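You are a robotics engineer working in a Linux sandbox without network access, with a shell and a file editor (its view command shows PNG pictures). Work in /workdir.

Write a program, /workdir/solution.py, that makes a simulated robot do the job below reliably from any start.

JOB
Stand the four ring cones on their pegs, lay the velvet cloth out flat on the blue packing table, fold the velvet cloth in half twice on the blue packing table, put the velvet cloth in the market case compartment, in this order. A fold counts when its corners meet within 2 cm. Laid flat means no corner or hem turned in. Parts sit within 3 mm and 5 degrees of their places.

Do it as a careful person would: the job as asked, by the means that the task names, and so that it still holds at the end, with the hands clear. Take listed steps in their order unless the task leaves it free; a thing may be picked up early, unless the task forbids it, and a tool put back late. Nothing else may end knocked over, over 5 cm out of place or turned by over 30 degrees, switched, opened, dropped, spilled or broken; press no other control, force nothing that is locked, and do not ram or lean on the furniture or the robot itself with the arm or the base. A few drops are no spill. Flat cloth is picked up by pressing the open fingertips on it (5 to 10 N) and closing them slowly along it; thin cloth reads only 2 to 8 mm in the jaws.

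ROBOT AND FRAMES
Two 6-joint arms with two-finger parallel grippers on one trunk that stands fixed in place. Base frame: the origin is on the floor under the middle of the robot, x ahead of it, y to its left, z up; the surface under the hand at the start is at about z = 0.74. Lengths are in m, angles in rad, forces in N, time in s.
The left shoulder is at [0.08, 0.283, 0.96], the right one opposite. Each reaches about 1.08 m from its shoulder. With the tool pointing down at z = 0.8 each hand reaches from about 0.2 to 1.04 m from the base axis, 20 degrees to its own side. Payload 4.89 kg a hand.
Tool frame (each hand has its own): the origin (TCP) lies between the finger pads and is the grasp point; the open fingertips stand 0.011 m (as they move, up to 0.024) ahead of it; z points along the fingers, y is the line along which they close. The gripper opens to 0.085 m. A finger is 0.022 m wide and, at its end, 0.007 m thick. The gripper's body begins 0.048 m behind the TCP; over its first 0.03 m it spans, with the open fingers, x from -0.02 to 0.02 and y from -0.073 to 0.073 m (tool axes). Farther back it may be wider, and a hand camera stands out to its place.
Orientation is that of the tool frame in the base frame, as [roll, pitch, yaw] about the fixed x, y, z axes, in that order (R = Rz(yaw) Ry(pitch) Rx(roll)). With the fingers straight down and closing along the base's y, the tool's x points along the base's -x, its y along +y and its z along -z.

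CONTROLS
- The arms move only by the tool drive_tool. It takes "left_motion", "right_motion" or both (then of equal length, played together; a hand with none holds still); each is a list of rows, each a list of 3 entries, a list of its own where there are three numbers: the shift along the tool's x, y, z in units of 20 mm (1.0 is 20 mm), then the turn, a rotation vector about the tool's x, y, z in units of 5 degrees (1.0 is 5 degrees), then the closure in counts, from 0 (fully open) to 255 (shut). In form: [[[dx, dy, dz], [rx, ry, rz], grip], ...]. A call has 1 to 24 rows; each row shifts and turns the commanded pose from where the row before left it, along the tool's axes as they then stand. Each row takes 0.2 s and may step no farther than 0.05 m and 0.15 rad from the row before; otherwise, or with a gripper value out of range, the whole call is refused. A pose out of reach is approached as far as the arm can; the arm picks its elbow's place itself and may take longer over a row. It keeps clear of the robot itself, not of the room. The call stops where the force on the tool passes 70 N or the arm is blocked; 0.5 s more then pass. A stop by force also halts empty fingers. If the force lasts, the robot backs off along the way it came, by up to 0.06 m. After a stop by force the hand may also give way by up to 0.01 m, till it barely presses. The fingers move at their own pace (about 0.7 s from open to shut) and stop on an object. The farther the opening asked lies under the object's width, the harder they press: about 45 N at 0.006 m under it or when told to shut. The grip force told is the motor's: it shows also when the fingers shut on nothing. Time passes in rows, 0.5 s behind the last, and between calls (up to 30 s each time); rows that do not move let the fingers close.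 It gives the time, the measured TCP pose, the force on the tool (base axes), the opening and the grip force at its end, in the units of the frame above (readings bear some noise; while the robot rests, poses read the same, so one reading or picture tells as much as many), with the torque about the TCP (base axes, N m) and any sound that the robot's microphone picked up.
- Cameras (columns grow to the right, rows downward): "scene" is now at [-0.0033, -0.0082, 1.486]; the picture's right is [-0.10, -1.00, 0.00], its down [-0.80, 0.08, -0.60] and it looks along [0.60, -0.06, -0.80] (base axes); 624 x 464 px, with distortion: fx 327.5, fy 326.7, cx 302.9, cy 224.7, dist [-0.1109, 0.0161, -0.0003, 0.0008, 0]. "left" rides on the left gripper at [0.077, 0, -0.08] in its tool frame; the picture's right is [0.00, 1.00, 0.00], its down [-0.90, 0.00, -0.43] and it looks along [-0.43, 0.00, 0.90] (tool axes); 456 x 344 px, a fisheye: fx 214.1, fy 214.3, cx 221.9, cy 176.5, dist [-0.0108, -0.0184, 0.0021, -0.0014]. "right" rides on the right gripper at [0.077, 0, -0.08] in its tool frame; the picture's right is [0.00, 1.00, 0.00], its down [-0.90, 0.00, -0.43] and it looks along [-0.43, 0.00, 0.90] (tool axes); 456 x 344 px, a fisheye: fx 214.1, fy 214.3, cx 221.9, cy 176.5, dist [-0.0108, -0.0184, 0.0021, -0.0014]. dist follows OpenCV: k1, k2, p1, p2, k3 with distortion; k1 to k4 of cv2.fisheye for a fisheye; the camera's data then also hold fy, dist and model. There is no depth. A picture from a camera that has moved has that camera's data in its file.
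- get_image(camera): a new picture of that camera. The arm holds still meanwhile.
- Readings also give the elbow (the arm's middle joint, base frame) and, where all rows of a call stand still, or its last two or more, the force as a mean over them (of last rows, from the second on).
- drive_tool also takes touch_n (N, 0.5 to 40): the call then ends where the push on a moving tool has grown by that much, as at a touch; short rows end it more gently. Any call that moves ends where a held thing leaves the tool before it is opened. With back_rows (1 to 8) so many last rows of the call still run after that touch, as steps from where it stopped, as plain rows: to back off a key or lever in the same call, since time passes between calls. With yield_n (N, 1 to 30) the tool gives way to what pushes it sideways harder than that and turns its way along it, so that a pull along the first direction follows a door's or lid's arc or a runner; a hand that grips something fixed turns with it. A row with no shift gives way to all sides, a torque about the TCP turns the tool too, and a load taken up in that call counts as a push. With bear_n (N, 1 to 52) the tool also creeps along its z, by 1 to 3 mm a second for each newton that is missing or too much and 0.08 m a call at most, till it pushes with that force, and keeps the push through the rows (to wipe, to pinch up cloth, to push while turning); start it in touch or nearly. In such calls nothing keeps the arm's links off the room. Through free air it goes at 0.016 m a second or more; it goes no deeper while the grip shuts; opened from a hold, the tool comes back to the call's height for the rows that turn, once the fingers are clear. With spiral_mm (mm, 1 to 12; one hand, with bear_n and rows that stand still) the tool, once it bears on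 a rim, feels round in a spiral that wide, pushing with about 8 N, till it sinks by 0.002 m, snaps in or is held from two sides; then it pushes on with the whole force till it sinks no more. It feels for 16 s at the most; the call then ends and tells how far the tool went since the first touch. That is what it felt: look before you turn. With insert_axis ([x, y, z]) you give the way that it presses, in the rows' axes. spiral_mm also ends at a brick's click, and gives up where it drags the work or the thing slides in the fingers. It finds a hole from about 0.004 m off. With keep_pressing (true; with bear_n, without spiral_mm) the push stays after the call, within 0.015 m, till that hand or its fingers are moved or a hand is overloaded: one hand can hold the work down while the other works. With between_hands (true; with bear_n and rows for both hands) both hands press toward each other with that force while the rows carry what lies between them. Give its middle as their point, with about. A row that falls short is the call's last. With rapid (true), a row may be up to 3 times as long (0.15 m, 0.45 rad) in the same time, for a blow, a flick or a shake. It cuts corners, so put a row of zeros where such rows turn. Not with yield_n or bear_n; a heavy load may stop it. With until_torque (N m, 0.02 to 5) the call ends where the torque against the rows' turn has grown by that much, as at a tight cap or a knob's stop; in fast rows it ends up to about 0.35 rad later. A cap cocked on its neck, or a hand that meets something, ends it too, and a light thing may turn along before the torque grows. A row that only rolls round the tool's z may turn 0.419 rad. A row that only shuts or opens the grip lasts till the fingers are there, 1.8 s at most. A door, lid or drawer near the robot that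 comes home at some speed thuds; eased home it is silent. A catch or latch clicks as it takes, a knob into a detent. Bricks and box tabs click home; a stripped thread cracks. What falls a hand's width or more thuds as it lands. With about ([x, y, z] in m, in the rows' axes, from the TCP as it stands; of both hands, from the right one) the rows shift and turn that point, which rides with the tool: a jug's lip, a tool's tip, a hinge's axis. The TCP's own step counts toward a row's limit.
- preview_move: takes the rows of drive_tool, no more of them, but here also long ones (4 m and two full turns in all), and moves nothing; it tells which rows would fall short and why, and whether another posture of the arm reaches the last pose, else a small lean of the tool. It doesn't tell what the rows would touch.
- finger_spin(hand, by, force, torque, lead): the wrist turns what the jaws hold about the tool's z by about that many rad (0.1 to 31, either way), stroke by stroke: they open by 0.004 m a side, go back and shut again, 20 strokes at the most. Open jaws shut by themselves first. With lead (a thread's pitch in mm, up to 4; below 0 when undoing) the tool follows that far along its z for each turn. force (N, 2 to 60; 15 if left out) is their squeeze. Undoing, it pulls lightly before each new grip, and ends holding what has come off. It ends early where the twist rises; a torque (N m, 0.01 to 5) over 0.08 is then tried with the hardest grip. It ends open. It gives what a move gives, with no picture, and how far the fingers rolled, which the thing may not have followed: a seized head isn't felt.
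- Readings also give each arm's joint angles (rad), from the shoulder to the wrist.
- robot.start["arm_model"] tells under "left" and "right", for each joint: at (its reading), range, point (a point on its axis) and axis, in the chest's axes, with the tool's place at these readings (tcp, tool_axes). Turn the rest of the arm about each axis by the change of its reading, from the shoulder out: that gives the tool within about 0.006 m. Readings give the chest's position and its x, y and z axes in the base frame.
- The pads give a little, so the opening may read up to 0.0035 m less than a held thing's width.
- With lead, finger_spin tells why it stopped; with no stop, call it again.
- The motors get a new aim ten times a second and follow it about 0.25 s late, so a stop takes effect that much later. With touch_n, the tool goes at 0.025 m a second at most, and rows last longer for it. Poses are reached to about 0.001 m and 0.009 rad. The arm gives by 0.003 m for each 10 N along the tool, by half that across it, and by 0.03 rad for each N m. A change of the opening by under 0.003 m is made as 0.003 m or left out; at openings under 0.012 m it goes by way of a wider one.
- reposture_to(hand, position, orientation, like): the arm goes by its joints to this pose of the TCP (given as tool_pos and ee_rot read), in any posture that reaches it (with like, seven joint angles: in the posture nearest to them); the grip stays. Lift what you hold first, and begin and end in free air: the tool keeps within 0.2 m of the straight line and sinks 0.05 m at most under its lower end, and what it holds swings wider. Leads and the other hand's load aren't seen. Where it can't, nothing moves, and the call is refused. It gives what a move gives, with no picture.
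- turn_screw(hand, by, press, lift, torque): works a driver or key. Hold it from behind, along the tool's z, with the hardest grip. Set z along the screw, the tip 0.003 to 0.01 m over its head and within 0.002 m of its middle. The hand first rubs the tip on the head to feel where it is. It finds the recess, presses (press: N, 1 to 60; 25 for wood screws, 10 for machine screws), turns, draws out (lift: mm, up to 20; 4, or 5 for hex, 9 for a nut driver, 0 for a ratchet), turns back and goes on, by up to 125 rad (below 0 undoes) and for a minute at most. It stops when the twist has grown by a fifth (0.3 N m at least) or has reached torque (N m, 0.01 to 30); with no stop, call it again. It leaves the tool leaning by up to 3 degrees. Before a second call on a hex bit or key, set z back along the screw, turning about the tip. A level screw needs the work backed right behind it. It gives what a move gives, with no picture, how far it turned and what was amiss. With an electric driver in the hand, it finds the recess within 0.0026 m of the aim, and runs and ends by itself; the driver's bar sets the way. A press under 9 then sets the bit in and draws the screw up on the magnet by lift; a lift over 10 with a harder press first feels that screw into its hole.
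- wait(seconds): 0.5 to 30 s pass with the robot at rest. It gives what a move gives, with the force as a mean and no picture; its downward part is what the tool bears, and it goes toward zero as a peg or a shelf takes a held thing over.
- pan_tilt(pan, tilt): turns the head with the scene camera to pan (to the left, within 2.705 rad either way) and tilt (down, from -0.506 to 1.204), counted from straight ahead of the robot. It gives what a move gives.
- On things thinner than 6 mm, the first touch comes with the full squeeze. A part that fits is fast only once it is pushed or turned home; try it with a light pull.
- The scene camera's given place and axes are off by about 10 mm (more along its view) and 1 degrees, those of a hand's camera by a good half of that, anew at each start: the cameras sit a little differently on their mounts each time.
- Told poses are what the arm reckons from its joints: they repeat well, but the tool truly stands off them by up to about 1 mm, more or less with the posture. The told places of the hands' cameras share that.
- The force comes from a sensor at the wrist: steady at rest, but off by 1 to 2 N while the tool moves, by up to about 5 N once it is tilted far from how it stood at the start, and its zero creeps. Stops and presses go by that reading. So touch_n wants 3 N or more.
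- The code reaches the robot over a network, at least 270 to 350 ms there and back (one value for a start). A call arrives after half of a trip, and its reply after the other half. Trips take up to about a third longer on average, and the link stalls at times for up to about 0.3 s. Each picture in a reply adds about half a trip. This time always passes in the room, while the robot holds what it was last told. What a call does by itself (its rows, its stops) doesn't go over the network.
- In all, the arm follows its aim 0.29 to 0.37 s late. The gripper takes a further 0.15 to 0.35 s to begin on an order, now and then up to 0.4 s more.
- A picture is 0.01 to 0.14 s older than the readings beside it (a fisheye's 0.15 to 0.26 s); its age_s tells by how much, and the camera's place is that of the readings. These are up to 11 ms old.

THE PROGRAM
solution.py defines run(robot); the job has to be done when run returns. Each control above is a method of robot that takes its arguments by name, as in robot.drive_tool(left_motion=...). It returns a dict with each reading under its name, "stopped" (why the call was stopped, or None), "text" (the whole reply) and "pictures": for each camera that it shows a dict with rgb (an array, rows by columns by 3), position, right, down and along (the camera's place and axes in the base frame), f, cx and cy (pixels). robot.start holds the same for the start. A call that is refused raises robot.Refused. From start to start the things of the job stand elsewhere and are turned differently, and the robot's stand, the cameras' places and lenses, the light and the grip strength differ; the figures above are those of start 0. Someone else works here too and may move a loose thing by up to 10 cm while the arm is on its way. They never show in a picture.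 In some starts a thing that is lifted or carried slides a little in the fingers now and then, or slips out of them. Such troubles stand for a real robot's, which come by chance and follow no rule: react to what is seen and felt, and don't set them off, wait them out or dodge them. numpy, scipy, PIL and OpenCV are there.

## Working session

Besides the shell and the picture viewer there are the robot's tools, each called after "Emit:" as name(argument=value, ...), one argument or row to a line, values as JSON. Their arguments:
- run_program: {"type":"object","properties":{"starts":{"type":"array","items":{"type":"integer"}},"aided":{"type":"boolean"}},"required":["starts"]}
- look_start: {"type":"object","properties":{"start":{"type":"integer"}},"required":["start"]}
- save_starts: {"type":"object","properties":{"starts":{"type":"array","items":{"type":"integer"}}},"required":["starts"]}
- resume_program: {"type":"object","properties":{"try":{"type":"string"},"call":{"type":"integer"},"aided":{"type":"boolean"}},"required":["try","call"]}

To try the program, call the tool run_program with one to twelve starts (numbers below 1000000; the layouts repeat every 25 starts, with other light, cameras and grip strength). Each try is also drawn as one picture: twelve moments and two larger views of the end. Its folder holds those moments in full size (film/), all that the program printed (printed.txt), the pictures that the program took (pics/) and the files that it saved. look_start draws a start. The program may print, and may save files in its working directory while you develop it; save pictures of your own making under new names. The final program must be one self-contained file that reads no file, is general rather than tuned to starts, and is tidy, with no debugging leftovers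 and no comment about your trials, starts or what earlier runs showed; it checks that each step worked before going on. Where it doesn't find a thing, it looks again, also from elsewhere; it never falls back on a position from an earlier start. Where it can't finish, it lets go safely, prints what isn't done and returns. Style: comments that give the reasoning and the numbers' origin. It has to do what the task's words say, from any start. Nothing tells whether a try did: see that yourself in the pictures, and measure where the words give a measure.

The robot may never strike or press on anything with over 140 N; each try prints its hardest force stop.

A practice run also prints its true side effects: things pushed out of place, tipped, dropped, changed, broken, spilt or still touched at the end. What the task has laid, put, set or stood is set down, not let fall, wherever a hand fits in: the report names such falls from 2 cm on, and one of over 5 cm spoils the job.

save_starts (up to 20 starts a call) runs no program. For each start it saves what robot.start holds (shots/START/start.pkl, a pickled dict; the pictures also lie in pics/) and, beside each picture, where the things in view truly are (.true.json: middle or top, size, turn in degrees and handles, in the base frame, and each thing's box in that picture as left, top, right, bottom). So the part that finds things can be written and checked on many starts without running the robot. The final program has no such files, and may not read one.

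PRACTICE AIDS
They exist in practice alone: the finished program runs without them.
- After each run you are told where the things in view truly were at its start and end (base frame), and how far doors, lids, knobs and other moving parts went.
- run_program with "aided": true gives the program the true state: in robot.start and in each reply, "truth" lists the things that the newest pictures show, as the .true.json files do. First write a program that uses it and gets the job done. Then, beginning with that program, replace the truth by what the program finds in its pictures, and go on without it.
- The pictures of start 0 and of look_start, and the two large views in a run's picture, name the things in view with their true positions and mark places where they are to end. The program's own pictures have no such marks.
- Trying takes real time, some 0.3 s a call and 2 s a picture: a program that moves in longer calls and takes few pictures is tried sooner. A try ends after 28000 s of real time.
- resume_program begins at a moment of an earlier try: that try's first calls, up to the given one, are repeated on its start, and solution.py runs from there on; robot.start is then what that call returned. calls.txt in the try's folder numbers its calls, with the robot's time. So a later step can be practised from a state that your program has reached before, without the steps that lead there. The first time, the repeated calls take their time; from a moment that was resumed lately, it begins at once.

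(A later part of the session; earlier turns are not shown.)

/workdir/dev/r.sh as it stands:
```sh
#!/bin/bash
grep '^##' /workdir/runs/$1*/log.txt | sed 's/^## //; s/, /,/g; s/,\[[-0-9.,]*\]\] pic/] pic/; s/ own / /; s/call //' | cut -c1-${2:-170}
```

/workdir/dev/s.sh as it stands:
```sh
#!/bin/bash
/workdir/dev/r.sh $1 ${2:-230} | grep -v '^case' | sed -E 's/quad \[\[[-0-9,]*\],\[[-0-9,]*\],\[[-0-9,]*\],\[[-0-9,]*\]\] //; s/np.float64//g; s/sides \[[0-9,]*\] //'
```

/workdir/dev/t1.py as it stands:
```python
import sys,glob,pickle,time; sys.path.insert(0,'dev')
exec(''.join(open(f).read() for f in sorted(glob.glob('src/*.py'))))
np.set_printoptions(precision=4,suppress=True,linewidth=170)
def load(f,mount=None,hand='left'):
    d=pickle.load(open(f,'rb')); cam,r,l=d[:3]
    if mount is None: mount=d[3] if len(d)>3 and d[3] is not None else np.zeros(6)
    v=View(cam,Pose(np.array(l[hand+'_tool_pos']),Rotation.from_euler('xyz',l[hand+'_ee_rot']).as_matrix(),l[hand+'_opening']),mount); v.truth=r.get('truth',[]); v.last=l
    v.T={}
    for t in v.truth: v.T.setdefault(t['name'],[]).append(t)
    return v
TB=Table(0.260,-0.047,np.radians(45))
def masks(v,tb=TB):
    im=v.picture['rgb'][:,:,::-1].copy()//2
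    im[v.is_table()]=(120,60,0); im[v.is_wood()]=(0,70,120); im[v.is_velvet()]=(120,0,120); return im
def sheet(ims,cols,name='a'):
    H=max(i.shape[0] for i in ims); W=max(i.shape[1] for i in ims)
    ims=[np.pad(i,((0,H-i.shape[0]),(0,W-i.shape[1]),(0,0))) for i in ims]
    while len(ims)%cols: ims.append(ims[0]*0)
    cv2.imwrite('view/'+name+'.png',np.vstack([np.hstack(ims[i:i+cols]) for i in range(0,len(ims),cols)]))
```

```bash
cd /workdir; cat src/b_see.py
```

```text
# ---------------------------------------------------------------- seeing
class View:
    """One picture of a hand's fisheye, with the camera's place and the colours in it.

    Colours are taken relative to the table's blue in the same picture, which cancels exposure and
    colour cast. `red` and `blue` are then log(R/G) and log(B/G); they read 0 and 0 on the table,
    0.17 and -0.13 on the board, 0.22 and -0.25 on a cone, 0.49 and -0.52 on the case, and
    0.4 to 1 and -0.1 to 0.3 on the velvet."""

    def __init__(self, picture, hand, mount):
        self.picture, self.hand = picture, hand
        self.place(mount)
        rgb = picture["rgb"].astype(np.float32)
        logs = np.log(cv2.GaussianBlur(rgb, (0, 0), 0.8) + 2)
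        lit = cv2.GaussianBlur(rgb, (0, 0), 1.5).mean(2) > 30
        blueness = cv2.GaussianBlur(logs[..., 2] - logs[..., 0], (0, 0), 1.5)
        table = np.median(logs[lit & (blueness > np.percentile(blueness[lit], 92) - 0.15)], axis=0)
        logs -= table
        self.red, self.blue = logs[..., 0] - logs[..., 1], logs[..., 2] - logs[..., 1]
        self.bright = logs[..., 1]
        self.rgb = rgb / np.exp(table)
        self.open = self.unhidden(rgb)

    def place(self, mount):
        """mount: how far the camera sits off its told place (shift, rotation vector; own axes)."""
        told = np.column_stack([self.picture[axis] for axis in ("right", "down", "along")])
        self.eye = np.array(self.picture["position"]) + told @ mount[:3]
        self.axes = told @ turn(mount[3:])

    def unhidden(self, rgb):
        """The pixels inside the lens's circle that the hand itself doesn't cover."""
        count, parts = cv2.connectedComponents((cv2.GaussianBlur(rgb, (0, 0), 1.5).max(2) < 16).astype(np.uint8))
        corners = parts[[0, 0, -1, -1], [0, -1, 0, -1]]
        hidden = np.isin(parts, corners[corners > 0]).astype(np.uint8)
        for middle, half in hand_boxes(self.hand.width)[:5]:
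            outline = self.pixels(self.hand.p + (middle + half * BOX_CORNERS) @ self.hand.R.T)
            cv2.fillConvexPoly(hidden, cv2.convexHull(outline.astype(np.int32)), 1)
        return cv2.dilate(hidden, np.ones((13, 13), np.uint8)) == 0

    def pixels(self, points):
        c, k = self.picture, self.picture["dist"]
        x, y, z = np.moveaxis((points - self.eye) @ self.axes, -1, 0)
        r = np.hypot(x, y) + 1e-12
        t = np.minimum(np.arctan2(r, z), 1.5)       # the lens's polynomial folds back farther out
        scale = t * (1 + t**2 * (k[0] + t**2 * (k[1] + t**2 * (k[2] + t**2 * k[3])))) / r
        return np.stack([c["f"] * x * scale + c["cx"], c["fy"] * y * scale + c["cy"]], -1)

    def ground(self, pixels, z):
        """Where the rays of these pixels meet the level z."""
        c, k = self.picture, self.picture["dist"]
        a, b = (pixels[..., 0] - c["cx"]) / c["f"], (pixels[..., 1] - c["cy"]) / c["fy"]
        t = r = np.hypot(a, b) + 1e-12
        for _ in range(6):
            t = np.minimum(r / (1 + t**2 * (k[0] + t**2 * (k[1] + t**2 * (k[2] + t**2 * k[3])))), 1.5)
        ray = np.stack([a / r * np.sin(t), b / r * np.sin(t), np.cos(t)], -1) @ self.axes.T
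        return self.eye + ray * ((z - self.eye[2]) / np.minimum(ray[..., 2], -1e-3))[..., None]

    def read(self, field, pixels):
        return map_coordinates(field.astype(np.float32), [pixels[..., 1], pixels[..., 0]], order=1)

    def at(self, field, points):
        return self.read(field, self.pixels(points))

    def shows(self, table, margin):
        """The pixels whose rays end on the table, at least `margin` inside its blue field."""
        grid = np.stack(np.meshgrid(*map(np.arange, self.open.shape[::-1])), -1)
        return self.open & table.covers(self.ground(grid, TOP), margin)

    def is_table(self):
        paler = np.clip(self.bright, 0, 0.3) / 3        # the top's sheen washes its blue out
        return self.open & (np.abs(self.red) < 0.1 + paler) & (np.abs(self.blue) < 0.08 + paler / 2)

    def is_wood(self):
        return self.open & (self.red > 0.33) & (self.blue < -0.33)

    def is_velvet(self):
        return self.open & (self.red + self.blue > 0.22) & (self.red > 0.25)

    def snap(self, field, points, outward, reach):
        """For points near an edge: the pixels where `field` falls most steeply on the way outward,
        and that way's direction in the picture."""
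        start = self.pixels(points)
        along = self.pixels(points + np.cross(UP, outward) * 1e-3) - start
        normal = along[:, ::-1] * [1, -1] / np.linalg.norm(along, axis=1)[:, None]
        normal *= np.sign(np.sum(normal * (self.pixels(points + outward * 1e-3) - start), axis=1))[:, None]
        steps = np.arange(-reach - 3, reach + 3.01, 0.25)
        profile = self.read(field, start[:, None] + steps[:, None] * normal[:, None])
        slope = gaussian_filter1d(profile, 3.0, axis=1, order=1)
        offset = steps[12 + np.argmin(slope[:, 12:-12], axis=1)]
        return start + offset[:, None] * normal, normal


class Frame:
    """A level frame on the table: x along `heading`, y to its left."""

    def __init__(self, x, y, heading):
        self.origin, self.heading = np.array([x, y, 0.0]), heading
        self.x = level(heading)
        self.y = np.cross(UP, self.x)

    def point(self, x, y, z=TOP):
        x, y, z = (np.asarray(value, float)[..., None] for value in (x, y, z))
        return self.origin + x * self.x + y * self.y + z * UP

    def local(self, points):
        return (np.asarray(points)[..., :2] - self.origin[:2]) @ np.array([self.x[:2], self.y[:2]]).T

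    def values(self):
        return np.array([self.origin[0], self.origin[1], self.heading])


class Chart:
    """A square grid of points on a level plane, for looking at pictures as from straight above."""

    def __init__(self, frame, xs, ys, cell, z):
        self.frame, self.corner, self.cell, self.z = frame, np.array([xs[0], ys[0]]), cell, z
        self.points = frame.point(*np.meshgrid(np.arange(*xs, cell), np.arange(*ys, cell)), z)

    def place(self, cells):
        xy = self.corner + np.asarray(cells, float) * self.cell
        return self.frame.point(xy[..., 0], xy[..., 1], self.z)

    def largest(self, mask, trim, bridge=1):
        """Outline (in cells) of the largest patch, without what is thinner than `trim` cells."""
        mask = cv2.morphologyEx(mask.astype(np.uint8), cv2.MORPH_OPEN, np.ones((trim, trim)))
        mask = cv2.morphologyEx(mask, cv2.MORPH_CLOSE, np.ones((bridge, bridge)))
        outlines = cv2.findContours(mask, cv2.RETR_EXTERNAL, cv2.CHAIN_APPROX_NONE)[0]
        return max(outlines, key=cv2.contourArea)[:, 0] if outlines else None

    def rectangle(self, outline):
        """The frame (x along the longer side), length and width of the tightest rectangle."""
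        a, b, c, _ = self.place(cv2.boxPoints(cv2.minAreaRect(outline)))
        long, short = sorted([b - a, c - b], key=np.linalg.norm, reverse=True)
        return Frame(*(a + c)[:2] / 2, heading_of(long)), np.linalg.norm(long), np.linalg.norm(short)


class Table(Frame):
    """The origin is the blue field's corner nearest the robot. x runs along the front edge, away
    from the robot; the field lies at x > 0 and -DEPTH < y < 0, with the room's wall behind it."""
    DEPTH, LENGTH = 0.52, 1.3

    def chart(self, cell, z=TOP, margin=0.0, length=LENGTH):
        return Chart(self, (-margin, length + margin), (-self.DEPTH - margin, margin), cell, z)

    def covers(self, points, margin=0.0):
        x, y = np.moveaxis(self.local(points), -1, 0)
        return (x > margin) & (x < self.LENGTH - margin) & (y < -margin) & (y > margin - self.DEPTH)


def find_table(view):
    """A first idea of the table's frame: the corner of the blue field that is nearest the robot."""
    chart = Chart(Frame(0, 0, 0), (0.0, 1.6), (-0.9, 0.9), 0.004, TOP)
    blue = view.is_table() & (view.red < 0.09)      # a white wall in daylight reads 0.15
    outline = chart.largest(view.at(blue, chart.points) > 0.5, 3, 9)
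    if outline is None:
        return None
    points = chart.place(outline)

    def straightness(heading):      # the long edges gather many points in one line
        across = points @ level(heading + np.pi / 2)
        return np.sum(np.bincount(((across - across.min()) / 0.008).astype(int)).astype(float) ** 2)

    heading = max(np.radians(np.arange(-20, 110, 0.5)), key=straightness)
    frame = Frame(0, 0, heading)
    x, y = frame.local(points).T
    if np.ptp(y) < 0.8 * Table.DEPTH:
        return None
    return Table(*frame.point(x[y > y.max() - 0.8 * Table.DEPTH].min(), y.max())[:2], heading)


def fit_edges(views, samples, field, trusted, start, mount=None):
    """Move a frame (and, if given, the camera's mount) till its edges lie on those in the pictures.
    samples(view) gives edge points and outward directions in that frame; trusted(view, inside,
    outside) tells by the colours on both sides which edges are the ones sought.
    Returns the frame's values, the mount, and the number of edge points that agree within a pixel."""
    values = np.array(start, float) if mount is None else np.r_[start, mount]
    prior = np.array([0.008] * 3 + [0.015] * 3)     # about the mounts' stated scatter

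    def settle(values):
        if mount is not None:
            for view in views:
                view.place(values[3:])
        return Frame(*values[:3])

    def misses(values):
        frame = settle(values)
        return np.concatenate([np.sum((view.pixels(frame.point(*local.T)) - found) * normal, axis=1)
                               for view, local, found, normal in edges])

    for reach in (14, 8, 4, 2):
        frame, edges = settle(values), []
        for view in views:
            local, outward = samples(view, frame)
            outward = outward[:, :1] * frame.x + outward[:, 1:] * frame.y
            found, normal = view.snap(field(view), frame.point(*local.T), outward, reach)
            good = trusted(view, found - 3 * normal, found + 3 * normal)
            edges.append((view, local[good], found[good], normal[good]))
        if sum(len(edge[1]) for edge in edges) < 12:
            return values[:3], mount, 0
        # The slight pull toward `start` holds the frame in a direction that no visible edge fixes.
        values = least_squares(lambda v: np.r_[misses(v), (v[:3] - start) * 60, v[3:] / prior[:len(v) - 3] * 0.3],
                               values, loss="cauchy", f_scale=reach / 5, x_scale=0.01).x
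    return values[:3], values[3:], int(np.sum(np.abs(misses(values)) < 1.0))


def warmth(view):
    """Red less blue is linear in the pixels, so a blurred edge stays in its place."""
    return view.rgb[..., 0] - view.rgb[..., 2]


def fit_table(views, table):
    """Fit the front edge and the near end, where the blue field meets its white edging."""
    along, across = np.linspace(0.03, 0.9, 60), np.linspace(0.03, Table.DEPTH - 0.03, 40)
    local = np.array([[x, 0.0, TOP] for x in along] + [[0.0, -y, TOP] for y in across])
    outward = np.array([[0.0, 1.0]] * len(along) + [[-1.0, 0.0]] * len(across))

    def trusted(view, inside, outside):
        return (view.read(view.is_table(), inside) > 0.9) & (view.read(view.bright, outside) > 0.15)

    values, _, agree = fit_edges(views, lambda view, frame: (local, outward), lambda view: -view.rgb[..., 0],
                                 trusted, table.values())
    return Table(*values) if agree >= 40 else None


def find_case(view, table, heading=None):
    """A first idea of the case's frame, x toward the pegs; `heading` is how it was last seen."""
    chart = table.chart(0.002, TOP + CASE_HEIGHT)
    wood = view.is_wood() & view.shows(table, -RIM)        # the floor is wooden too
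    outline = chart.largest(view.at(wood, chart.points) > 0.5, 3, 7)
    if outline is None:
        return None
    frame, length, width = chart.rectangle(outline)
    if abs(length - CASE_LENGTH) > 0.03 or abs(width - CASE_WIDTH) > 0.03:
        return None

    def divider(frame):         # its top is a bright line with shade on both sides
        grid = np.meshgrid(DIVIDER_X + np.arange(-0.024, 0.024, 0.001), np.linspace(-0.08, 0.08, 30))
        profile = view.at(view.bright, frame.point(*grid, TOP + CASE_HEIGHT)).mean(0)
        return np.max(profile[8:-8] - (profile[:-16] + profile[16:]) / 2)

    both = [frame, Frame(*frame.origin[:2], wrap(frame.heading + np.pi))]
    return max(both, key=divider if heading is None else lambda f: np.cos(f.heading - heading))


def fit_case(views, case, mount=None, agreeing=35):
    """Fit the case's outline against the blue table; returns its frame (or None) and the mount."""
    def samples(view, frame):
        half, eye = np.array([CASE_LENGTH, CASE_WIDTH]) / 2, frame.local(view.eye)
        local, outward = [], []
        for out in np.array([[1.0, 0.0], [0.0, 1.0], [-1.0, 0.0], [0.0, -1.0]]):
            # Seen from outside a wall, the outline is that wall's foot; else it is its top.
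            z = TOP if eye @ out > half @ np.abs(out) else TOP + CASE_HEIGHT
            for share in np.linspace(-0.92, 0.92, 30):
                local.append([*(out + share * out[::-1]) * half, z])
                outward.append(out)
        return np.array(local), np.array(outward)

    def trusted(view, inside, outside):
        return (view.read(view.is_wood(), inside) > 0.5) & (view.read(view.open & (view.red < 0.15), outside) > 0.5)

    values, mount, agree = fit_edges(views, samples, warmth, trusted, case.values(), mount)
    return Frame(*values) if agree >= agreeing * len(views) else None, mount


def peg_places(case):
    """The feet of the four pegs, the one nearest the table's front edge first."""
    return case.point(PEG_X, PEG_PITCH * np.array([1.5, 0.5, -0.5, -1.5]), TOP + WALL)


def find_board(view, table):
    chart = table.chart(0.002, TOP + BOARD_HEIGHT, -0.02)
    grey = view.open & (np.hypot(view.red - 0.17, view.blue + 0.13) < 0.09) & (view.bright < 0.1)
    outline = chart.largest(view.at(grey, chart.points) > 0.5, 9)
    if outline is None:
        return None
    frame, length, width = chart.rectangle(outline)
    if abs(length - BOARD_LENGTH) > 0.03 or abs(width - BOARD_WIDTH) > 0.02:
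        return None
    return frame if frame.x @ table.x > 0 else Frame(*frame.origin[:2], wrap(frame.heading + np.pi))


Cone = namedtuple("Cone", "foot axis")


def cone_circles(cone):
    side = unit(np.cross(cone.axis, [1.0, 0.0, 0.0] if abs(cone.axis[2]) > 0.9 else UP))
    angles = np.linspace(0, 2 * np.pi, 20, endpoint=False)[:, None]
    ring = np.cos(angles) * side + np.sin(angles) * np.cross(cone.axis, side)
    return cone.foot + CONE_PROFILE[:, :1, None] * cone.axis + CONE_PROFILE[:, 1:, None] * ring


class ConeFinder:
    """Fits the cones' outline, in any attitude, to the ivory patches of one or more pictures."""
    ZOOM = 3        # outlines are drawn this much finer than the pixels

    def __init__(self, views, table):
        self.views, self.table, self.votes = views, table, []
        for view in views:
            # Ivory is yellower than the board and the table's sheen, and less red than the wood.
            ivory = (np.clip((-0.15 - view.blue) / 0.06, 0, 1) * np.clip((0.41 - view.red) / 0.08, 0, 1)
                     * np.clip((view.red - 0.05) / 0.1, 0, 1))
            # Against the dark case it may be overexposed and lose its hue; table and board stay under 170.
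            ivory = np.maximum(ivory, np.clip((view.picture["rgb"].min(2) - 170.0) / 30, 0, 1))
            gold = (view.blue < -0.4) & (view.red - 0.2 < -0.3 * view.blue)
            # The table's edging and the wall are ivory as well, so only the blue field votes.
            vote = ((2 * ivory - 1) * (view.shows(table, 0.008) & ~gold)).astype(np.float32)
            self.votes.append(cv2.resize(vote, None, fx=self.ZOOM, fy=self.ZOOM, interpolation=cv2.INTER_LINEAR))

    def outline(self, view, vote, cone):
        """The part of the votes round the cone's outline, and that outline as a mask on it."""
        circles = (view.pixels(cone_circles(cone)) + 0.5) * self.ZOOM - 0.5
        low = np.clip(circles.min((0, 1)).astype(int), 0, None)
        high = np.clip(circles.max((0, 1)).astype(int) + 2, 0, None)
        patch = vote[low[1]:high[1], low[0]:high[0]]
        mask = np.zeros(patch.shape, np.uint8)
        if mask.size:
            for pair in zip(circles, circles[1:]):
                cv2.fillConvexPoly(mask, cv2.convexHull(((np.vstack(pair) - low) * 16).astype(np.int32)), 1, shift=4)
        return patch, mask > 0

    def support(self, cone):
        """Mean vote inside the outlines, and the ivory that they cover (cm2 in a picture)."""
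        total = area = covered = 0.0
        for view, vote in zip(self.views, self.votes):
            patch, mask = self.outline(view, vote, cone)
            total, area = total + patch[mask].sum(), area + np.count_nonzero(patch[mask])
            covered += patch[mask].sum() * (100 * (view.eye[2] - TOP) / view.picture["f"] / self.ZOOM) ** 2
        return total / max(area, 1), covered / len(self.views)

    def covered(self, cone):
        return self.support(cone)[1]

    def refine(self, make, start, steps):
        def cost(x):
            cone = make(start + x * steps)
            sunk = max(0.0, TOP - cone_circles(cone)[..., 2].min())
            return 500 * sunk - self.covered(cone)

        simplex = np.vstack([np.zeros(len(steps)), np.eye(len(steps))])
        best = minimize(cost, simplex[0], method="Nelder-Mead",
                        options=dict(initial_simplex=simplex, xatol=0.03, fatol=0.01)).x
        return make(start + best * steps)

    def upright(self, foot):
        return self.refine(lambda v: Cone(at_height(v, foot[2]), UP), foot[:2], np.full(2, 0.004))

    def lying(self, middle):
        """The best fit of a cone that lies flat with its thick part near `middle`."""
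        def make(v):
            return Cone(at_height(v, z) - 0.018 * level(v[2]), level(v[2]))

        z = self.stands_on(middle, 0.15) + CONE_RADIUS
        starts = sorted((np.r_[middle[:2], heading] for heading in np.radians(np.arange(0, 360, 20))),
                        key=lambda v: -self.covered(make(v)))
        return max((self.refine(make, start, np.array([0.006, 0.006, 0.2]))
                    for start in starts[:3] + [starts[0] + [0, 0, np.pi]]), key=self.covered)

    def free(self, cone):
        """Refit in all five freedoms, turning about the middle of the thick part."""
        def make(v):
            axis = unit(cone.axis + v[3] * side + v[4] * np.cross(cone.axis, side))
            return Cone(v[:3] - 0.02 * axis, axis)

        side = unit(cone_circles(cone)[0, 0] - cone.foot)
        return self.refine(make, np.r_[cone.foot + 0.02 * cone.axis, 0, 0], np.array([0.004] * 3 + [0.2] * 2))

    def claim(self, cone):
        for view, vote in zip(self.views, self.votes):
            patch, mask = self.outline(view, vote, cone)
            if mask.size:
                patch[cv2.dilate(mask.astype(np.uint8), np.ones((9, 9))) > 0] = 0

    def stands_on(self, foot, least_blue=0.3):
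        """Board and case floor are equally high; the bare table shows as blue round the foot."""
        ring = foot + 0.023 * np.array([level(a) for a in np.linspace(0, 2 * np.pi, 24, endpoint=False)])
        blue = np.mean([view.at(view.is_table(), ring) for view in self.views])
        return TOP if blue > least_blue else TOP + BOARD_HEIGHT

    def seated(self, peg):
        cone = self.upright(peg)
        if np.linalg.norm(cone.foot - peg) > 0.0045 or self.support(cone)[0] < 0.55:
            return False
        self.claim(cone)
        return True

    def fit(self, middle, least_tilt, *guesses):
        """The cone whose thick part is near `middle`: upright, unless a tilted one fits clearly better."""
        standing = self.upright(at_height(middle, TOP + BOARD_HEIGHT))
        standing = self.upright(at_height(standing.foot, self.stands_on(standing.foot)))
        lying = self.lying(middle)
        tipped = max(map(self.free, guesses + (standing, self.free(lying))), key=self.covered)
        # With its further freedoms the free fit always does a little better.
        if self.covered(tipped) < 1.05 * self.covered(lying):
            tipped = lying
        better = self.covered(tipped) > (1 + least_tilt / 4) * self.covered(standing)
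        return tipped if better and tipped.axis[2] < np.cos(least_tilt) else standing

    @staticmethod
    def shading(view, cone):
        """How much the brightness varies inside the outline: 0.3 or more on a cone, which is round.
        Sunlight can turn a patch of the board ivory too, but that varies by some 0.1."""
        circles = cone_circles(cone)
        inner = circles + 0.3 * (circles.mean(1, keepdims=True) - circles)
        return np.ptp(np.percentile(view.at(view.bright, np.linspace(inner[:-1], inner[1:], 5)), [10, 90]))

    def loose(self, most):
        """Up to `most` cones that aren't claimed yet, starting from the thickest ivory patches."""
        cones = []
        for view, vote in zip(self.views, self.votes):
            tried = np.ones(vote.shape, np.uint8)
            for _ in range(most + 4):
                depth = cv2.distanceTransform((vote > 0).astype(np.uint8) * tried, cv2.DIST_L2, 3)
                _, thickness, _, pixel = cv2.minMaxLoc(depth)
                if len(cones) == most or thickness < 3 * self.ZOOM:
                    break
                cv2.circle(tried, pixel, int(1.5 * thickness), 0, -1)
                # A cone that leans by less than 30 degrees rights itself unless something holds it.
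                cone = self.fit(view.ground(np.array(pixel) / self.ZOOM, TOP + 0.02), np.radians(30))
                mean, covered = self.support(cone)
                # From straight above a cone covers 7 cm2.
                if mean > 0.5 and covered > 3 and self.shading(view, cone) > 0.25:
                    cones.append(cone)
                    self.claim(cone)
        return cones


Corner = namedtuple("Corner", "point inward angle")


class Cloth:
    """The cloth's outline: points about 1 mm apart that run anticlockwise."""

    def __init__(self, points, view=None):
        self.view = view
        lengths = np.r_[0, np.cumsum(np.linalg.norm(np.diff(points, axis=0), axis=1))]
        even = np.stack([np.interp(np.arange(0, lengths[-1], 0.001), lengths, axis) for axis in points.T], 1)
        even = gaussian_filter1d(even, 1.5, axis=0, mode="wrap")
        area = np.sum(np.cross(even, np.roll(even, -1, axis=0))[:, 2]) / 2
        self.points, self.area = even if area > 0 else even[::-1], abs(area)
        self.middle = (even.min(0) + even.max(0)) / 2
        along = np.roll(self.points, -4, axis=0) - np.roll(self.points, 4, axis=0)
        self.outward = np.cross(along, UP) / np.linalg.norm(along, axis=1)[:, None]

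    def depth(self, point):
        """How far a point lies inside the outline."""
        return cv2.pointPolygonTest(self.points[:, :2].astype(np.float32), (float(point[0]), float(point[1])), True)

    def corners(self):
        """The places where the outline turns outward sharply, judged over 18 mm on either side."""
        ahead, behind = (np.roll(self.points, shift, axis=0) - self.points for shift in (-18, 18))
        angles = np.arctan2(np.cross(ahead, behind)[:, 2], np.sum(ahead * behind, axis=1)) % (2 * np.pi)
        sharpest = np.all([angles <= np.roll(angles, shift) for shift in range(-15, 16)], axis=0)
        return [Corner(self.points[i], unit(unit(ahead[i]) + unit(behind[i])), angles[i])
                for i in np.nonzero(sharpest & (angles < np.radians(140)))[0]]

    def quadrangle(self):
        """The points where the lines of the four sides cross, anticlockwise."""
        box = cv2.boxPoints(cv2.minAreaRect(self.points[:, :2].astype(np.float32))).astype(float)
        box = box[np.argsort([heading_of(corner - box.mean(0)) for corner in box])]
        lines = []
        for a, b in zip(box, np.roll(box, -1, axis=0)):
            along = unit(b - a)
            share = (self.points[:, :2] - a) @ along / np.linalg.norm(b - a)
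            facing = self.outward[:, :2] @ [along[1], -along[0]] > 0.7
            side = self.points[facing & (np.abs(share - 0.5) < 0.42), :2]
            if len(side) < 5:
                side = np.array([a, b])
            dx, dy, x, y = cv2.fitLine(side.astype(np.float32), cv2.DIST_L1, 0, 1e-4, 1e-3).ravel()
            lines.append([dy, -dx, dx * y - dy * x])
        crossings = np.cross(np.roll(lines, 1, axis=0), lines)
        return np.c_[crossings[:, :2] / crossings[:, 2:], np.full(4, self.points[0, 2])]

    def hems(self, direction):
        """The quadrangle's corners, beginning with the right one of the side that faces `direction`."""
        corners = self.quadrangle()
        return np.roll(corners, -np.argmax((corners + np.roll(corners, -1, axis=0)) @ direction), axis=0)

    def size(self):
        """Width and length of the tightest rectangle."""
        return sorted(cv2.minAreaRect(self.points[:, :2].astype(np.float32))[1])

    def kite(self, short_of):
        """The narrow end of a long outline, and the two places `short_of` its broad end."""
        far = np.linalg.norm(self.points[:, None] - self.points[None, ::5], axis=2).max(1)
        one = np.argmax(far)
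        other = np.argmax(np.linalg.norm(self.points - self.points[one], axis=1))
        count, steps = len(self.points), int(1000 * short_of)
        tip, tail = sorted((one, other), key=lambda i: np.linalg.norm(self.points[i - steps] - self.points[(i + steps) % count]))
        return (Corner(self.points[tip], unit(self.points[tail] - self.points[tip]), np.pi / 2),
                [Corner(self.points[i % count], -self.outward[i % count], np.pi) for i in (tail - steps, tail + steps)])

    def shortfalls(self):
        """Lay the flat cloth's square over the outline. Returns points round that square, the way
        outward at each, and how far the cloth stays behind there."""
        def misfit(values):     # cloth may be missing inside the square, but can't lie outside it
            distance = box_distance(np.abs(Frame(*values).local(self.points)) - half)
            return np.sum(np.where(distance > 0, 2 * distance, 0.004 * np.log1p(np.abs(distance) / 0.004)))

        half = CLOTH_SIDE / 2
        a, b, _, _ = self.quadrangle()
        start = np.r_[self.middle[:2], heading_of(b - a)]
        simplex = start + np.vstack([np.zeros(3), np.diag([0.01, 0.01, 0.05])])
        frame = Frame(*minimize(misfit, start, method="Nelder-Mead", options=dict(initial_simplex=simplex)).x)
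        shares = np.array([[x, y] for x in np.linspace(-1, 1, 7) for y in np.linspace(-1, 1, 7) if max(abs(x), abs(y)) == 1])
        points = frame.point(*(shares * half).T)
        outward = [unit(np.fix(x) * frame.x + np.fix(y) * frame.y) for x, y in shares]
        return points, np.array(outward), np.array([-self.depth(point) for point in points])

    def agrees_with(self, view, near):
        """Whether the outline round the point `near` is still where a new picture shows it."""
        close = np.linalg.norm(self.points - near, axis=1) < 0.07
        inside, outside = (self.points[close] + self.outward[close] * way for way in (-0.008, 0.012))
        seen = (view.at(view.open, inside) > 0.9) & (view.at(view.open, outside) > 0.9)
        same = (view.at(view.is_velvet(), inside) > 0.5) & (view.at(view.is_velvet(), outside) < 0.5)
        return np.count_nonzero(same & seen) >= 0.5 * np.count_nonzero(seen)


def find_cloth(view, table, z):
    """The cloth, as far as it is over the table, and whether the picture shows all of it."""
    chart = table.chart(0.001, z, RIM)
    outline = chart.largest(view.at(view.is_velvet(), chart.points) > 0.5, 4, 7)
    if outline is None or cv2.contourArea(outline) < 2000:      # mm2; a tight heap covers 10000
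        return None, False
    cloth = Cloth(chart.place(outline), view)
    around = cloth.points + 0.006 * cloth.outward
    return cloth, bool(np.all(view.at(view.open, around[table.covers(around)]) > 0.5))
```

```bash
cd /workdir; dev/s.sh 055_start41 220 | sed -n '/^first_fold/,$p' | head -30; cat dev/seg.py dev/o.py; cat dev/x13.py dev/x14.py; tail -5 dev/states.py | cut -c1-300
```

```text
first_fold 191 [[305,-50,1],[14,-54,2],[4,-51,4],[297,-51,8]] open 0.52 top 0.752 GAPS [10.0,10.0]
find 194 [[305,-50,1],[14,-54,2],[4,-51,4],[297,-51,8]] open 0.52 top 0.752 miss 0.149 area 0.0440 pic 44 box [154.0,303.0]
drag 204 [[419,22,1],[405,-251,2],[403,-258,4],[419,14,7]] open 0.5 top 0.764 
find 206 [[419,22,1],[405,-251,2],[403,-258,4],[419,14,7]] open 0.5 top 0.764 miss 0.149 area 0.0407 pic 46 box [155.0,281.0]
drag 212 [[437,13,1],[430,-252,2],[429,-260,4],[438,5,7]] open 0.5 top 0.767 
find 214 [[437,13,1],[430,-252,2],[429,-260,4],[438,5,7]] open 0.5 top 0.767 miss 0.147 area 0.0411 pic 48 box [157.0,285.0]
bring_to_edge 214 [[437,13,1],[430,-252,2],[429,-260,4],[438,5,7]] open 0.5 top 0.767 
middle [  17.2 -131.3]
take_at_edge 221 [[437,13,1],[430,-252,2],[429,-260,4],[438,5,7]] open 0.5 top 0.767 o2.0 g30 o85.1 g0
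second_fold 226 [[433,-243,5],[431,-253,1],[430,-260,2],[488,-195,3]] open 0.26 top 0.768 GAP3d 87 level 87
find 228 [[433,-243,5],[431,-253,1],[430,-260,2],[488,-195,3]] open 0.26 top 0.768 miss 0.208 area 0.0217 pic 50 box [151.0,154.0]
drag 235 [[472,24,5],[460,25,1],[452,24,2],[526,-24,4]] open 0.27 top 0.768 
find 238 [[472,24,5],[460,25,1],[452,24,2],[526,-24,4]] open 0.27 top 0.768 miss 0.220 area 0.0195 pic 52 box [135.0,156.0]
bring_to_edge 238 [[472,24,5],[460,25,1],[452,24,2],[526,-24,4]] open 0.27 top 0.768 
middle [ 31.  -55.9]
take_at_edge 249 [[472,25,10],[460,25,3],[452,25,3],[526,-24,6]] open 0.27 top 0.767 o3.3 g30 o85.1 g0
stow 256 [[709,-47,11],[692,-40,7],[687,-39,8],[752,-110,21]] open 0.26 top 0.771 GAP3d 97 level 96
find 258 [[709,-47,11],[692,-40,7],[687,-39,8],[752,-110,21]] open 0.26 top 0.771 miss 0.213 area 0.0222 pic 56 box [154.0,160.0]
tidy 267 [[328,-46,11],[311,-39,7],[306,-39,9],[372,-109,21]] open 0.26 top 0.771 GAP3d 97 level 96
find 269 [[328,-46,11],[311,-39,7],[306,-39,9],[372,-109,21]] open 0.26 top 0.771 miss 0.213 area 0.0222 pic 59 box [155.0,159.0]
tidy 271 [[328,-46,11],[311,-39,7],[306,-39,9],[372,-109,21]] open 0.26 top 0.771 GAP3d 97 level 96
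survey 4 [] pic 62
CONES DONE 273 t 665.1
The cones are on their pegs,and the cloth lies folded twice in the compartment.
real 1442 t 669.7
# seg.py run_start from to : compact per-call lines
import sys,re,ast
f,a,b=sys.argv[1],int(sys.argv[2]),int(sys.argv[3]); cur={}
for l in open('runs/%s/log.txt'%f):
    m=re.match(r'call (\d+) t (\S+) (\{.*?\}) (.*)',l)
    if m and a<=int(m[1])<=b:
        hs=re.findall(r'\(\[.*?\], (\S+), (\S+), \[(.*?)\]\)',m[4]); cur=(m[1],m[3].replace("'",'').replace(' ',''),' '.join('o%.1f g%.0f F%s'%(float(o)*1000,float(g),F.replace(' ','')) for o,g,F in hs),m[4].split(')')[-1][:70] if 'stopped' in m[4] else '')
    m=re.match(r'\s+own (\d+) (.*) hands (.*)',l)
    if m and a<=int(m[1])<=b: print(cur[0],cur[1],m[2].replace(' ',''),m[3].replace(' ',''),cur[2],cur[3])
# o.py cols scale run/pNN ... ; env XS, YS
import sys,os; sys.path.insert(0,'dev')
from t1 import *
def ortho(v,xs,ys,z=TOP,res=0.001,outline=False):
    ch=Chart(TB,xs,ys,res,z); px=v.pixels(ch.points).astype(np.float32); im=cv2.remap(v.picture['rgb'],px[...,0],px[...,1],cv2.INTER_CUBIC)[:,:,::-1].copy()
    im=(255*(im/255.)**0.7).astype(np.uint8)
    f=lambda p:tuple(((TB.local(p)-[xs[0],ys[0]])/res).round().astype(int).tolist())
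    if outline:
        cl=find_cloth(v,TB,z)[0]
        if cl:
            for p in cl.points[::4]: cv2.circle(im,f(p),0,(0,255,255),-1)
    for t in v.T.get('velvet cloth',[]):
        for i,p in enumerate(t['own_corners']): cv2.circle(im,f(np.array(p)),2,[(0,0,255),(0,255,0),(255,255,0),(0,255,255)][i],-1)
    return im[::-1].copy()
if __name__=='__main__':
    xs=eval(os.environ.get('XS','(-0.03,0.35)')); ys=eval(os.environ.get('YS','(-0.35,0.03)')); ims=[]
    for f in sys.argv[3:]:
        im=ortho(load('runs/'+f+'.pkl'),xs,ys,TOP+0.003,float(sys.argv[2])/1000,'OUT' in os.environ); cv2.putText(im,f.replace('start',''),(3,12),0,0.4,(0,255,255),1); ims.append(im)
    sheet(ims,int(sys.argv[1]))
P=dict(path=[(0,118),(-30,105),(-124,8)],open=0.024,wipe=0.013,back=0.04)
def over(s,held,radius):
    pts=np.array(P['path'])/1000; pts=np.vstack([np.linspace(a,b,int(np.linalg.norm(b-a)/0.01)+2)[1:] for a,b in zip(pts,pts[1:])])
    out=[held(y,z,90+min(45,np.degrees(np.arctan2(-y,z)))) for y,z in pts]
    k=np.argmax(pts[:,1]<0.04); s.rest=out[k:]
    return out[:k]
def let_go(s,bite):
    A=s.arms; snap('right'); own('mid'); A.move({'left':s.rest},step=0.02)
    snap('right'); own('held'); log('## pitch',np.degrees(np.arccos(-A.pose('left').R[2,2]))+90)
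    A.hold(['left'],P['open'],rows=2); own('ajar')
    here=A.pose('left'); tips=here.p+TIP_SHUT*here.R[:,2]; y=bite.local(tips)[1]-P['back']
    A.move({'left':[s.edgewise(bite,0,y,P['wipe'],95)]},step=0.008); snap('right'); own('out')
    A.move({'left':[s.edgewise(bite,0,y,0.08,90)]},step=0.02)
ClothWork.let_go=let_go; ClothWork.over=over
def dev_run(robot):
    tag,b,A,w=resume(robot); T=b.table
    w.folds=1; w.open_side=-T.x; w.expect(0.51,-0.12)
    R=down(T.heading,0.7); b.travel(right=Pose(T.point(0.27,-0.26,0.87),R,OPEN))
    w.second_fold(w.find()); w.find()
def dev_run(robot):
    tag,b,A,w=resume(robot); T=b.table
    snap('left','right'); own('pinched')
    A.hold(HANDS,0.044,rows=6,bear_n=4); own('spread'); w.expect(0.17,-0.15); w.strokes=1
    w.set_down()
    for _ in range(6):
        c=w.find()
        if w.flatten(c): break
    w.first_fold(c); w.find()
STATES={499.5: ('045_start9:204', [[0.2606, -0.0488, 0.7866], [0.9193, 0.4149, 0.6836], [-0.0021, -0.0039, -0.0124, -0.014, 0.0029, 0.0045]]), 514.1: ('045_start4:209', [[0.2596, -0.0486, 0.7899], [0.9154, 0.4099, 0.762], [-0.0008, 0.0054, -0.0003, -0.0052, 0.0205, -0.0027]]), 518.5: ('045_start10:2
def resume(robot):
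    k=min(STATES,key=lambda t:abs(t-robot.start['t'])); log('## resumed',STATES[k][0],k,robot.start['t']); return (STATES[k][0],)+restore(robot,*STATES[k][1])
```

```bash
cd /workdir; for r in 053 055; do for d in runs/${r}_start*; do echo "== ${d##*/}"; dev/s.sh ${d##*/} 250 | sed -n '/^first_fold/,/^take_at/p' | grep -E '^(find|drag)' | sed -E 's/own \[.*\]\] open [0-9.]+//; s/miss [0-9.]+ area [0-9.]+//' | tr '\n' '|' | cut -c1-330; echo; done; done
```

```text
== 053_start12
find 189 [[309,-47,1],[16,-52,3],[9,-49,6],[302,-49,10]] open 0.52 top 0.75  pic 39 box [153.0,301.0]|drag 197 [[444,27,-4],[436,-263,2],[434,-268,5],[445,21,10]] open 0.52 top 0.75 |find 199 [[444,27,-4],[436,-263,2],[434,-268,5],[445,21,10]] open 0.52 top 0.75  pic 41 box [150.0,286.0]|

== 053_start13
find 220 [[314,-48,1],[18,-52,2],[14,-51,8],[304,-50,17]] open 0.52 top 0.757  pic 44 box [155.0,302.0]|drag 228 [[446,28,-5],[437,-262,2],[437,-265,8],[448,20,18]] open 0.51 top 0.758 |find 230 [[446,28,-5],[437,-262,2],[437,-265,8],[448,20,18]] open 0.51 top 0.758  pic 46 box [150.0,282.0]|

== 053_start14
find 191 [[305,-47,1],[8,-48,2],[6,-49,9],[300,-47,9]] open 0.5 top 0.75  pic 39 box [153.0,303.0]|drag 199 [[447,28,-5],[433,-261,2],[434,-263,10],[446,23,9]] open 0.51 top 0.75 |find 201 [[447,28,-5],[433,-261,2],[434,-263,10],[446,23,9]] open 0.51 top 0.75  pic 41 box [150.0,283.0]|

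== 053_start15
find 193 [[306,-48,1],[10,-49,2],[7,-48,3],[301,-50,8]] open 0.52 top 0.75  pic 39 box [152.0,300.0]|drag 201 [[450,26,-4],[432,-265,2],[431,-267,3],[451,22,8]] open 0.51 top 0.749 |find 203 [[450,26,-4],[432,-265,2],[431,-267,3],[451,22,8]] open 0.51 top 0.749  pic 41 box [149.0,285.0]|

== 053_start16
find 186 [[306,-52,1],[14,-51,1],[2,-46,4],[296,-48,12]] open 0.5 top 0.755  pic 39 box [154.0,305.0]|find 199 [[447,25,-2],[441,-255,2],[436,-264,4],[443,15,12]] open 0.49 top 0.761  pic 41 box [157.0,278.0]|drag 206 [[368,-58,1],[487,-304,2],[489,-315,5],[370,-72,12]] open 0.44 top 0.77 |find 212 [[368,-58,1],[487,-304,2],[489

== 053_start17
find 200 [[341,-88,1],[47,-49,1],[39,-52,3],[325,-68,19]] open 0.5 top 0.759  pic 41 box [153.0,304.0]|drag 208 [[470,30,-5],[426,-249,1],[429,-258,2],[452,13,19]] open 0.5 top 0.76 |find 210 [[470,30,-5],[426,-249,1],[429,-258,2],[452,13,19]] open 0.5 top 0.76  pic 43 box [155.0,290.0]|

== 053_start18
find 190 [[309,-51,1],[11,-47,2],[8,-48,2],[301,-48,8]] open 0.52 top 0.754  pic 39 box [153.0,303.0]|drag 198 [[448,28,-6],[431,-263,2],[432,-266,3],[446,21,8]] open 0.52 top 0.753 |find 200 [[448,28,-6],[431,-263,2],[432,-266,3],[446,21,8]] open 0.52 top 0.753  pic 41 box [152.0,287.0]|

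== 053_start19
find 209 [[308,-52,1],[12,-48,1],[8,-48,8],[301,-49,10]] open 0.52 top 0.752  pic 47 box [153.0,303.0]|find 222 [[450,29,-5],[431,-252,1],[431,-256,7],[448,22,10]] open 0.51 top 0.759  pic 49 box [150.0,275.0]|drag 229 [[355,-75,1],[517,-319,1],[520,-321,7],[357,-84,10]] open 0.46 top 0.765 |find 235 [[355,-75,1],[517,-319,1],[5

== 053_start20
find 190 [[306,-48,1],[9,-50,2],[6,-48,3],[298,-49,12]] open 0.53 top 0.752  pic 42 box [154.0,302.0]|drag 198 [[447,27,-5],[434,-262,2],[433,-265,4],[446,20,11]] open 0.51 top 0.751 |find 200 [[447,27,-5],[434,-262,2],[433,-265,4],[446,20,11]] open 0.51 top 0.751  pic 44 box [150.0,283.0]|

== 053_start21
find 184 [[304,-53,1],[9,-50,1],[3,-47,2],[297,-50,9]] open 0.53 top 0.752  pic 40 box [153.0,300.0]|drag 192 [[447,29,-3],[438,-263,1],[436,-268,2],[444,23,9]] open 0.51 top 0.749 |find 194 [[447,29,-3],[438,-263,1],[436,-268,2],[444,23,9]] open 0.51 top 0.749  pic 42 box [151.0,281.0]|

== 053_start22
find 184 [[305,-49,1],[11,-50,2],[5,-49,4],[300,-48,9]] open 0.53 top 0.753  pic 39 box [153.0,303.0]|drag 192 [[444,28,-4],[436,-263,2],[436,-268,4],[443,22,10]] open 0.52 top 0.75 |find 194 [[444,28,-4],[436,-263,2],[436,-268,4],[443,22,10]] open 0.52 top 0.75  pic 41 box [150.0,285.0]|

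== 053_start23

== 055_start27
find 204 [[308,-50,1],[12,-51,2],[7,-47,3],[299,-49,11]] open 0.51 top 0.753  pic 44 box [154.0,304.0]|drag 213 [[444,30,-4],[438,-261,2],[436,-267,3],[443,21,10]] open 0.51 top 0.75 |find 215 [[444,30,-4],[438,-261,2],[436,-267,3],[443,21,10]] open 0.51 top 0.75  pic 46 box [150.0,281.0]|

== 055_start28
find 217 [[304,-48,1],[9,-49,1],[6,-47,8],[300,-50,7]] open 0.51 top 0.752  pic 46 box [153.0,300.0]|drag 225 [[447,26,-4],[434,-264,1],[433,-268,7],[448,22,7]] open 0.51 top 0.75 |find 227 [[447,26,-4],[434,-264,1],[433,-268,7],[448,22,7]] open 0.51 top 0.75  pic 48 box [150.0,285.0]|

== 055_start29
find 200 [[302,-50,1],[7,-48,2],[2,-47,7],[296,-50,8]] open 0.52 top 0.75  pic 45 box [152.0,302.0]|drag 208 [[449,28,-5],[438,-261,2],[436,-266,7],[450,23,9]] open 0.51 top 0.749 |find 210 [[449,28,-5],[438,-261,2],[436,-266,7],[450,23,9]] open 0.51 top 0.749  pic 47 box [151.0,282.0]|

== 055_start31
find 205 [[309,-50,1],[12,-48,2],[8,-48,3],[301,-50,8]] open 0.53 top 0.754  pic 46 box [152.0,304.0]|drag 213 [[447,27,-4],[436,-261,2],[435,-266,3],[447,21,8]] open 0.51 top 0.754 |find 215 [[447,27,-4],[436,-261,2],[435,-266,3],[447,21,8]] open 0.51 top 0.754  pic 48 box [150.0,283.0]|

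== 055_start34
find 194 [[304,-52,1],[8,-48,1],[5,-48,8],[294,-57,3]] open 0.52 top 0.754  pic 44 box [153.0,300.0]|drag 202 [[446,26,-4],[431,-265,1],[432,-269,7],[451,16,2]] open 0.52 top 0.753 |find 204 [[446,26,-4],[431,-265,1],[432,-269,7],[451,16,2]] open 0.52 top 0.753  pic 46 box [149.0,285.0]|

== 055_start35
find 242 [[308,-51,1],[11,-47,2],[7,-47,2],[299,-49,8]] open 0.52 top 0.753  pic 50 box [153.0,303.0]|drag 250 [[448,30,-4],[434,-261,2],[434,-266,4],[445,23,9]] open 0.51 top 0.75 |find 252 [[448,30,-4],[434,-261,2],[434,-266,4],[445,23,9]] open 0.51 top 0.75  pic 52 box [150.0,283.0]|

== 055_start38
find 339 [[6,-53,4],[14,-52,5],[303,-53,2],[301,-51,1]] open 0.51 top 0.751  pic 69 box [154.0,303.0]|drag 347 [[441,-269,5],[440,-262,5],[446,22,3],[446,22,1]] open 0.51 top 0.751 |find 349 [[441,-269,5],[440,-262,5],[446,22,3],[446,22,1]] open 0.51 top 0.751  pic 71 box [150.0,291.0]|

== 055_start41
find 194 [[305,-50,1],[14,-54,2],[4,-51,4],[297,-51,8]] open 0.52 top 0.752  pic 44 box [154.0,303.0]|drag 204 [[419,22,1],[405,-251,2],[403,-258,4],[419,14,7]] open 0.5 top 0.764 |find 206 [[419,22,1],[405,-251,2],[403,-258,4],[419,14,7]] open 0.5 top 0.764  pic 46 box [155.0,281.0]|drag 212 [[437,13,1],[430,-252,2],[429,-260,4

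== 055_start42
find 203 [[302,-53,1],[6,-47,1],[0,-48,2],[293,-49,9]] open 0.53 top 0.753  pic 44 box [153.0,304.0]|drag 211 [[448,28,-5],[437,-263,1],[437,-269,2],[444,20,9]] open 0.52 top 0.752 |find 213 [[448,28,-5],[437,-263,1],[437,-269,2],[444,20,9]] open 0.52 top 0.752  pic 46 box [150.0,283.0]|

== 055_start44
find 204 [[307,-50,1],[11,-47,2],[5,-47,2],[298,-52,9]] open 0.52 top 0.749  pic 47 box [152.0,302.0]|drag 212 [[448,28,-4],[434,-264,2],[433,-269,2],[450,19,10]] open 0.52 top 0.75 |find 214 [[448,28,-4],[434,-264,2],[433,-269,2],[450,19,10]] open 0.52 top 0.75  pic 49 box [149.0,287.0]|

== 055_start48
find 257 [[407,-51,7],[115,-51,2],[108,-49,6],[399,-51,12]] open 0.5 top 0.755  pic 52 box [155.0,303.0]|drag 266 [[450,24,7],[437,-261,2],[436,-266,6],[450,16,12]] open 0.51 top 0.753 |find 268 [[450,24,7],[437,-261,2],[436,-266,6],[450,16,12]] open 0.51 top 0.753  pic 54 box [151.0,286.0]|

== 055_start49
find 208 [[306,-48,1],[9,-48,2],[6,-48,9],[298,-49,9]] open 0.52 top 0.749  pic 45 box [152.0,300.0]|drag 216 [[443,27,-4],[434,-263,2],[435,-267,9],[444,21,9]] open 0.51 top 0.749 |find 218 [[443,27,-4],[434,-263,2],[435,-267,9],[444,21,9]] open 0.51 top 0.749  pic 47 box [150.0,285.0]|
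```

```bash
cd /workdir; python3 dev/seg.py 055_start41 195 212 | cut -c1-230; echo; python3 dev/seg.py 055_start42 204 211 | cut -c1-230; echo; grep -E '^call (20[0-4]) ' runs/055_start41/log.txt | cut -c1-420; XS='(-0.03,0.62)' YS='(-0.33,0.05)' python3 dev/o.py 2 1.2 055_start41/p44 055_start41/p46 055_start41/p48 055_start42/p46
```

```text
195 {} [[305,-50,1],[14,-54,2],[4,-51,4],[297,-51,8]] [[159,-122,168],[-146,-171,310]] o66.9 g0 F-0.4,0.8,0.2 
196 {} [[305,-50,1],[14,-54,2],[4,-51,4],[297,-51,8]] [[159,-121,84],[-146,-171,310]] o66.9 g0 F-0.4,0.3,1.1 
198 {touch_n:4} [[305,-50,1],[14,-54,2],[4,-51,4],[297,-51,8]] [[160,-123,24],[-146,-171,310]] o66.9 g0 F0.0,-0.3,1.1 
199 {bear_n:4} [[305,-50,1],[14,-54,2],[4,-51,4],[297,-51,8]] [[160,-123,21],[-146,-171,310]] o66.9 g0 F-0.3,-0.1,0.8 
200 {bear_n:4} [[305,-50,1],[14,-54,2],[4,-51,4],[297,-51,8]] [[160,-123,19],[-146,-171,310]] o66.9 g0 F-1.0,0.6,3.8 
201 {bear_n:4} [[207,23,1],[194,-254,2],[193,-262,4],[207,15,7]] [[303,-119,19],[-146,-171,310]] o64.9 g4 F-1.9,0.5,8.3 
202 {bear_n:4} [[419,22,1],[405,-251,2],[403,-258,4],[419,14,8]] [[517,-119,19],[-146,-171,310]] o64.5 g2 F-2.5,-1.0,4.8 
203 {} [[419,22,1],[405,-251,2],[403,-258,4],[419,14,7]] [[516,-118,60],[-146,-171,310]] o66.9 g0 F-0.6,-0.3,0.8 : the held thing left the tool; the commanded pose is now the measured
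204 {} [[419,22,1],[405,-251,2],[403,-258,4],[419,14,7]] [[516,-119,69],[-146,-171,310]] o66.9 g0 F-0.5,-0.1,0.0 
205 {} [[419,22,1],[405,-251,2],[403,-258,4],[419,14,7]] [[519,65,225],[-146,-171,310]] o85.1 g0 F-0.8,0.6,0.1 
207 {} [[419,22,1],[405,-251,2],[403,-258,4],[419,14,7]] [[487,-114,83],[-146,-171,310]] o64.9 g0 F-0.2,0.7,0.0 
209 {touch_n:4} [[419,22,1],[405,-251,2],[403,-258,4],[419,14,7]] [[488,-116,24],[-146,-171,310]] o64.9 g0 F-0.3,0.3,0.0 
210 {bear_n:4} [[419,22,1],[405,-251,2],[403,-258,4],[419,14,7]] [[488,-116,19],[-146,-171,310]] o65.1 g1 F-1.1,0.1,4.1 
211 {bear_n:4} [[437,13,1],[430,-252,2],[429,-260,4],[438,5,8]] [[516,-119,19],[-146,-171,310]] o65.1 g1 F-1.7,-0.7,2.1 
212 {} [[437,13,1],[430,-252,2],[429,-260,4],[438,5,7]] [[515,-119,68],[-146,-171,310]] o65.1 g0 F-1.0,0.0,-0.5 

204 {} [[302,-53,1],[6,-47,1],[0,-48,2],[293,-49,9]] [[153,-119,126],[-144,-171,310]] o65.9 g0 F-0.4,-0.8,0.7 
205 {} [[302,-53,1],[6,-47,1],[0,-48,2],[293,-49,9]] [[153,-120,84],[-144,-171,310]] o65.9 g0 F-0.1,-0.8,0.3 
207 {touch_n:4} [[302,-53,1],[6,-47,1],[0,-48,2],[293,-49,9]] [[153,-120,24],[-144,-171,310]] o65.9 g0 F0.2,-0.6,0.4 
208 {bear_n:4} [[302,-53,1],[6,-47,1],[0,-48,2],[293,-49,9]] [[153,-119,19],[-144,-171,310]] o66.3 g0 F-0.5,-0.2,3.4 
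209 {bear_n:4} [[225,27,-5],[214,-264,1],[215,-270,2],[221,19,9]] [[292,-120,19],[-144,-171,310]] o66.3 g0 F-0.3,-1.2,3.3 
210 {bear_n:4} [[448,28,-5],[437,-263,1],[437,-269,2],[444,20,9]] [[515,-119,19],[-144,-171,310]] o66.3 g1 F-1.0,-1.7,4.1 
211 {} [[448,28,-5],[437,-263,1],[437,-269,2],[444,20,9]] [[516,-119,68],[-144,-171,310]] o65.9 g0 F0.4,-0.7,0.1 

call 200 t 475.3 {'bear_n': 4} ([0.4621, -0.019, 0.7589], 0.0669, 0.4, [-1.0, 0.6, 3.8]) 
call 201 t 482.0 {'bear_n': 4} ([0.5614, 0.0843, 0.7591], 0.0649, 3.5, [-1.9, 0.5, 8.3]) 
call 202 t 486.8 {'bear_n': 4} ([0.7127, 0.2351, 0.7595], 0.0645, 1.5, [-2.5, -1.0, 4.8]) 
call 203 t 488.1 {} ([0.7116, 0.2357, 0.7995], 0.0669, 0.0, [-0.6, -0.3, 0.8]) stopped in row 3 (left hand): the held thing left the tool; the commanded pose is now the measured one
call 204 t 489.4 {} ([0.7123, 0.2347, 0.8092], 0.0669, 0.1, [-0.5, -0.1, 0.0]) 
```

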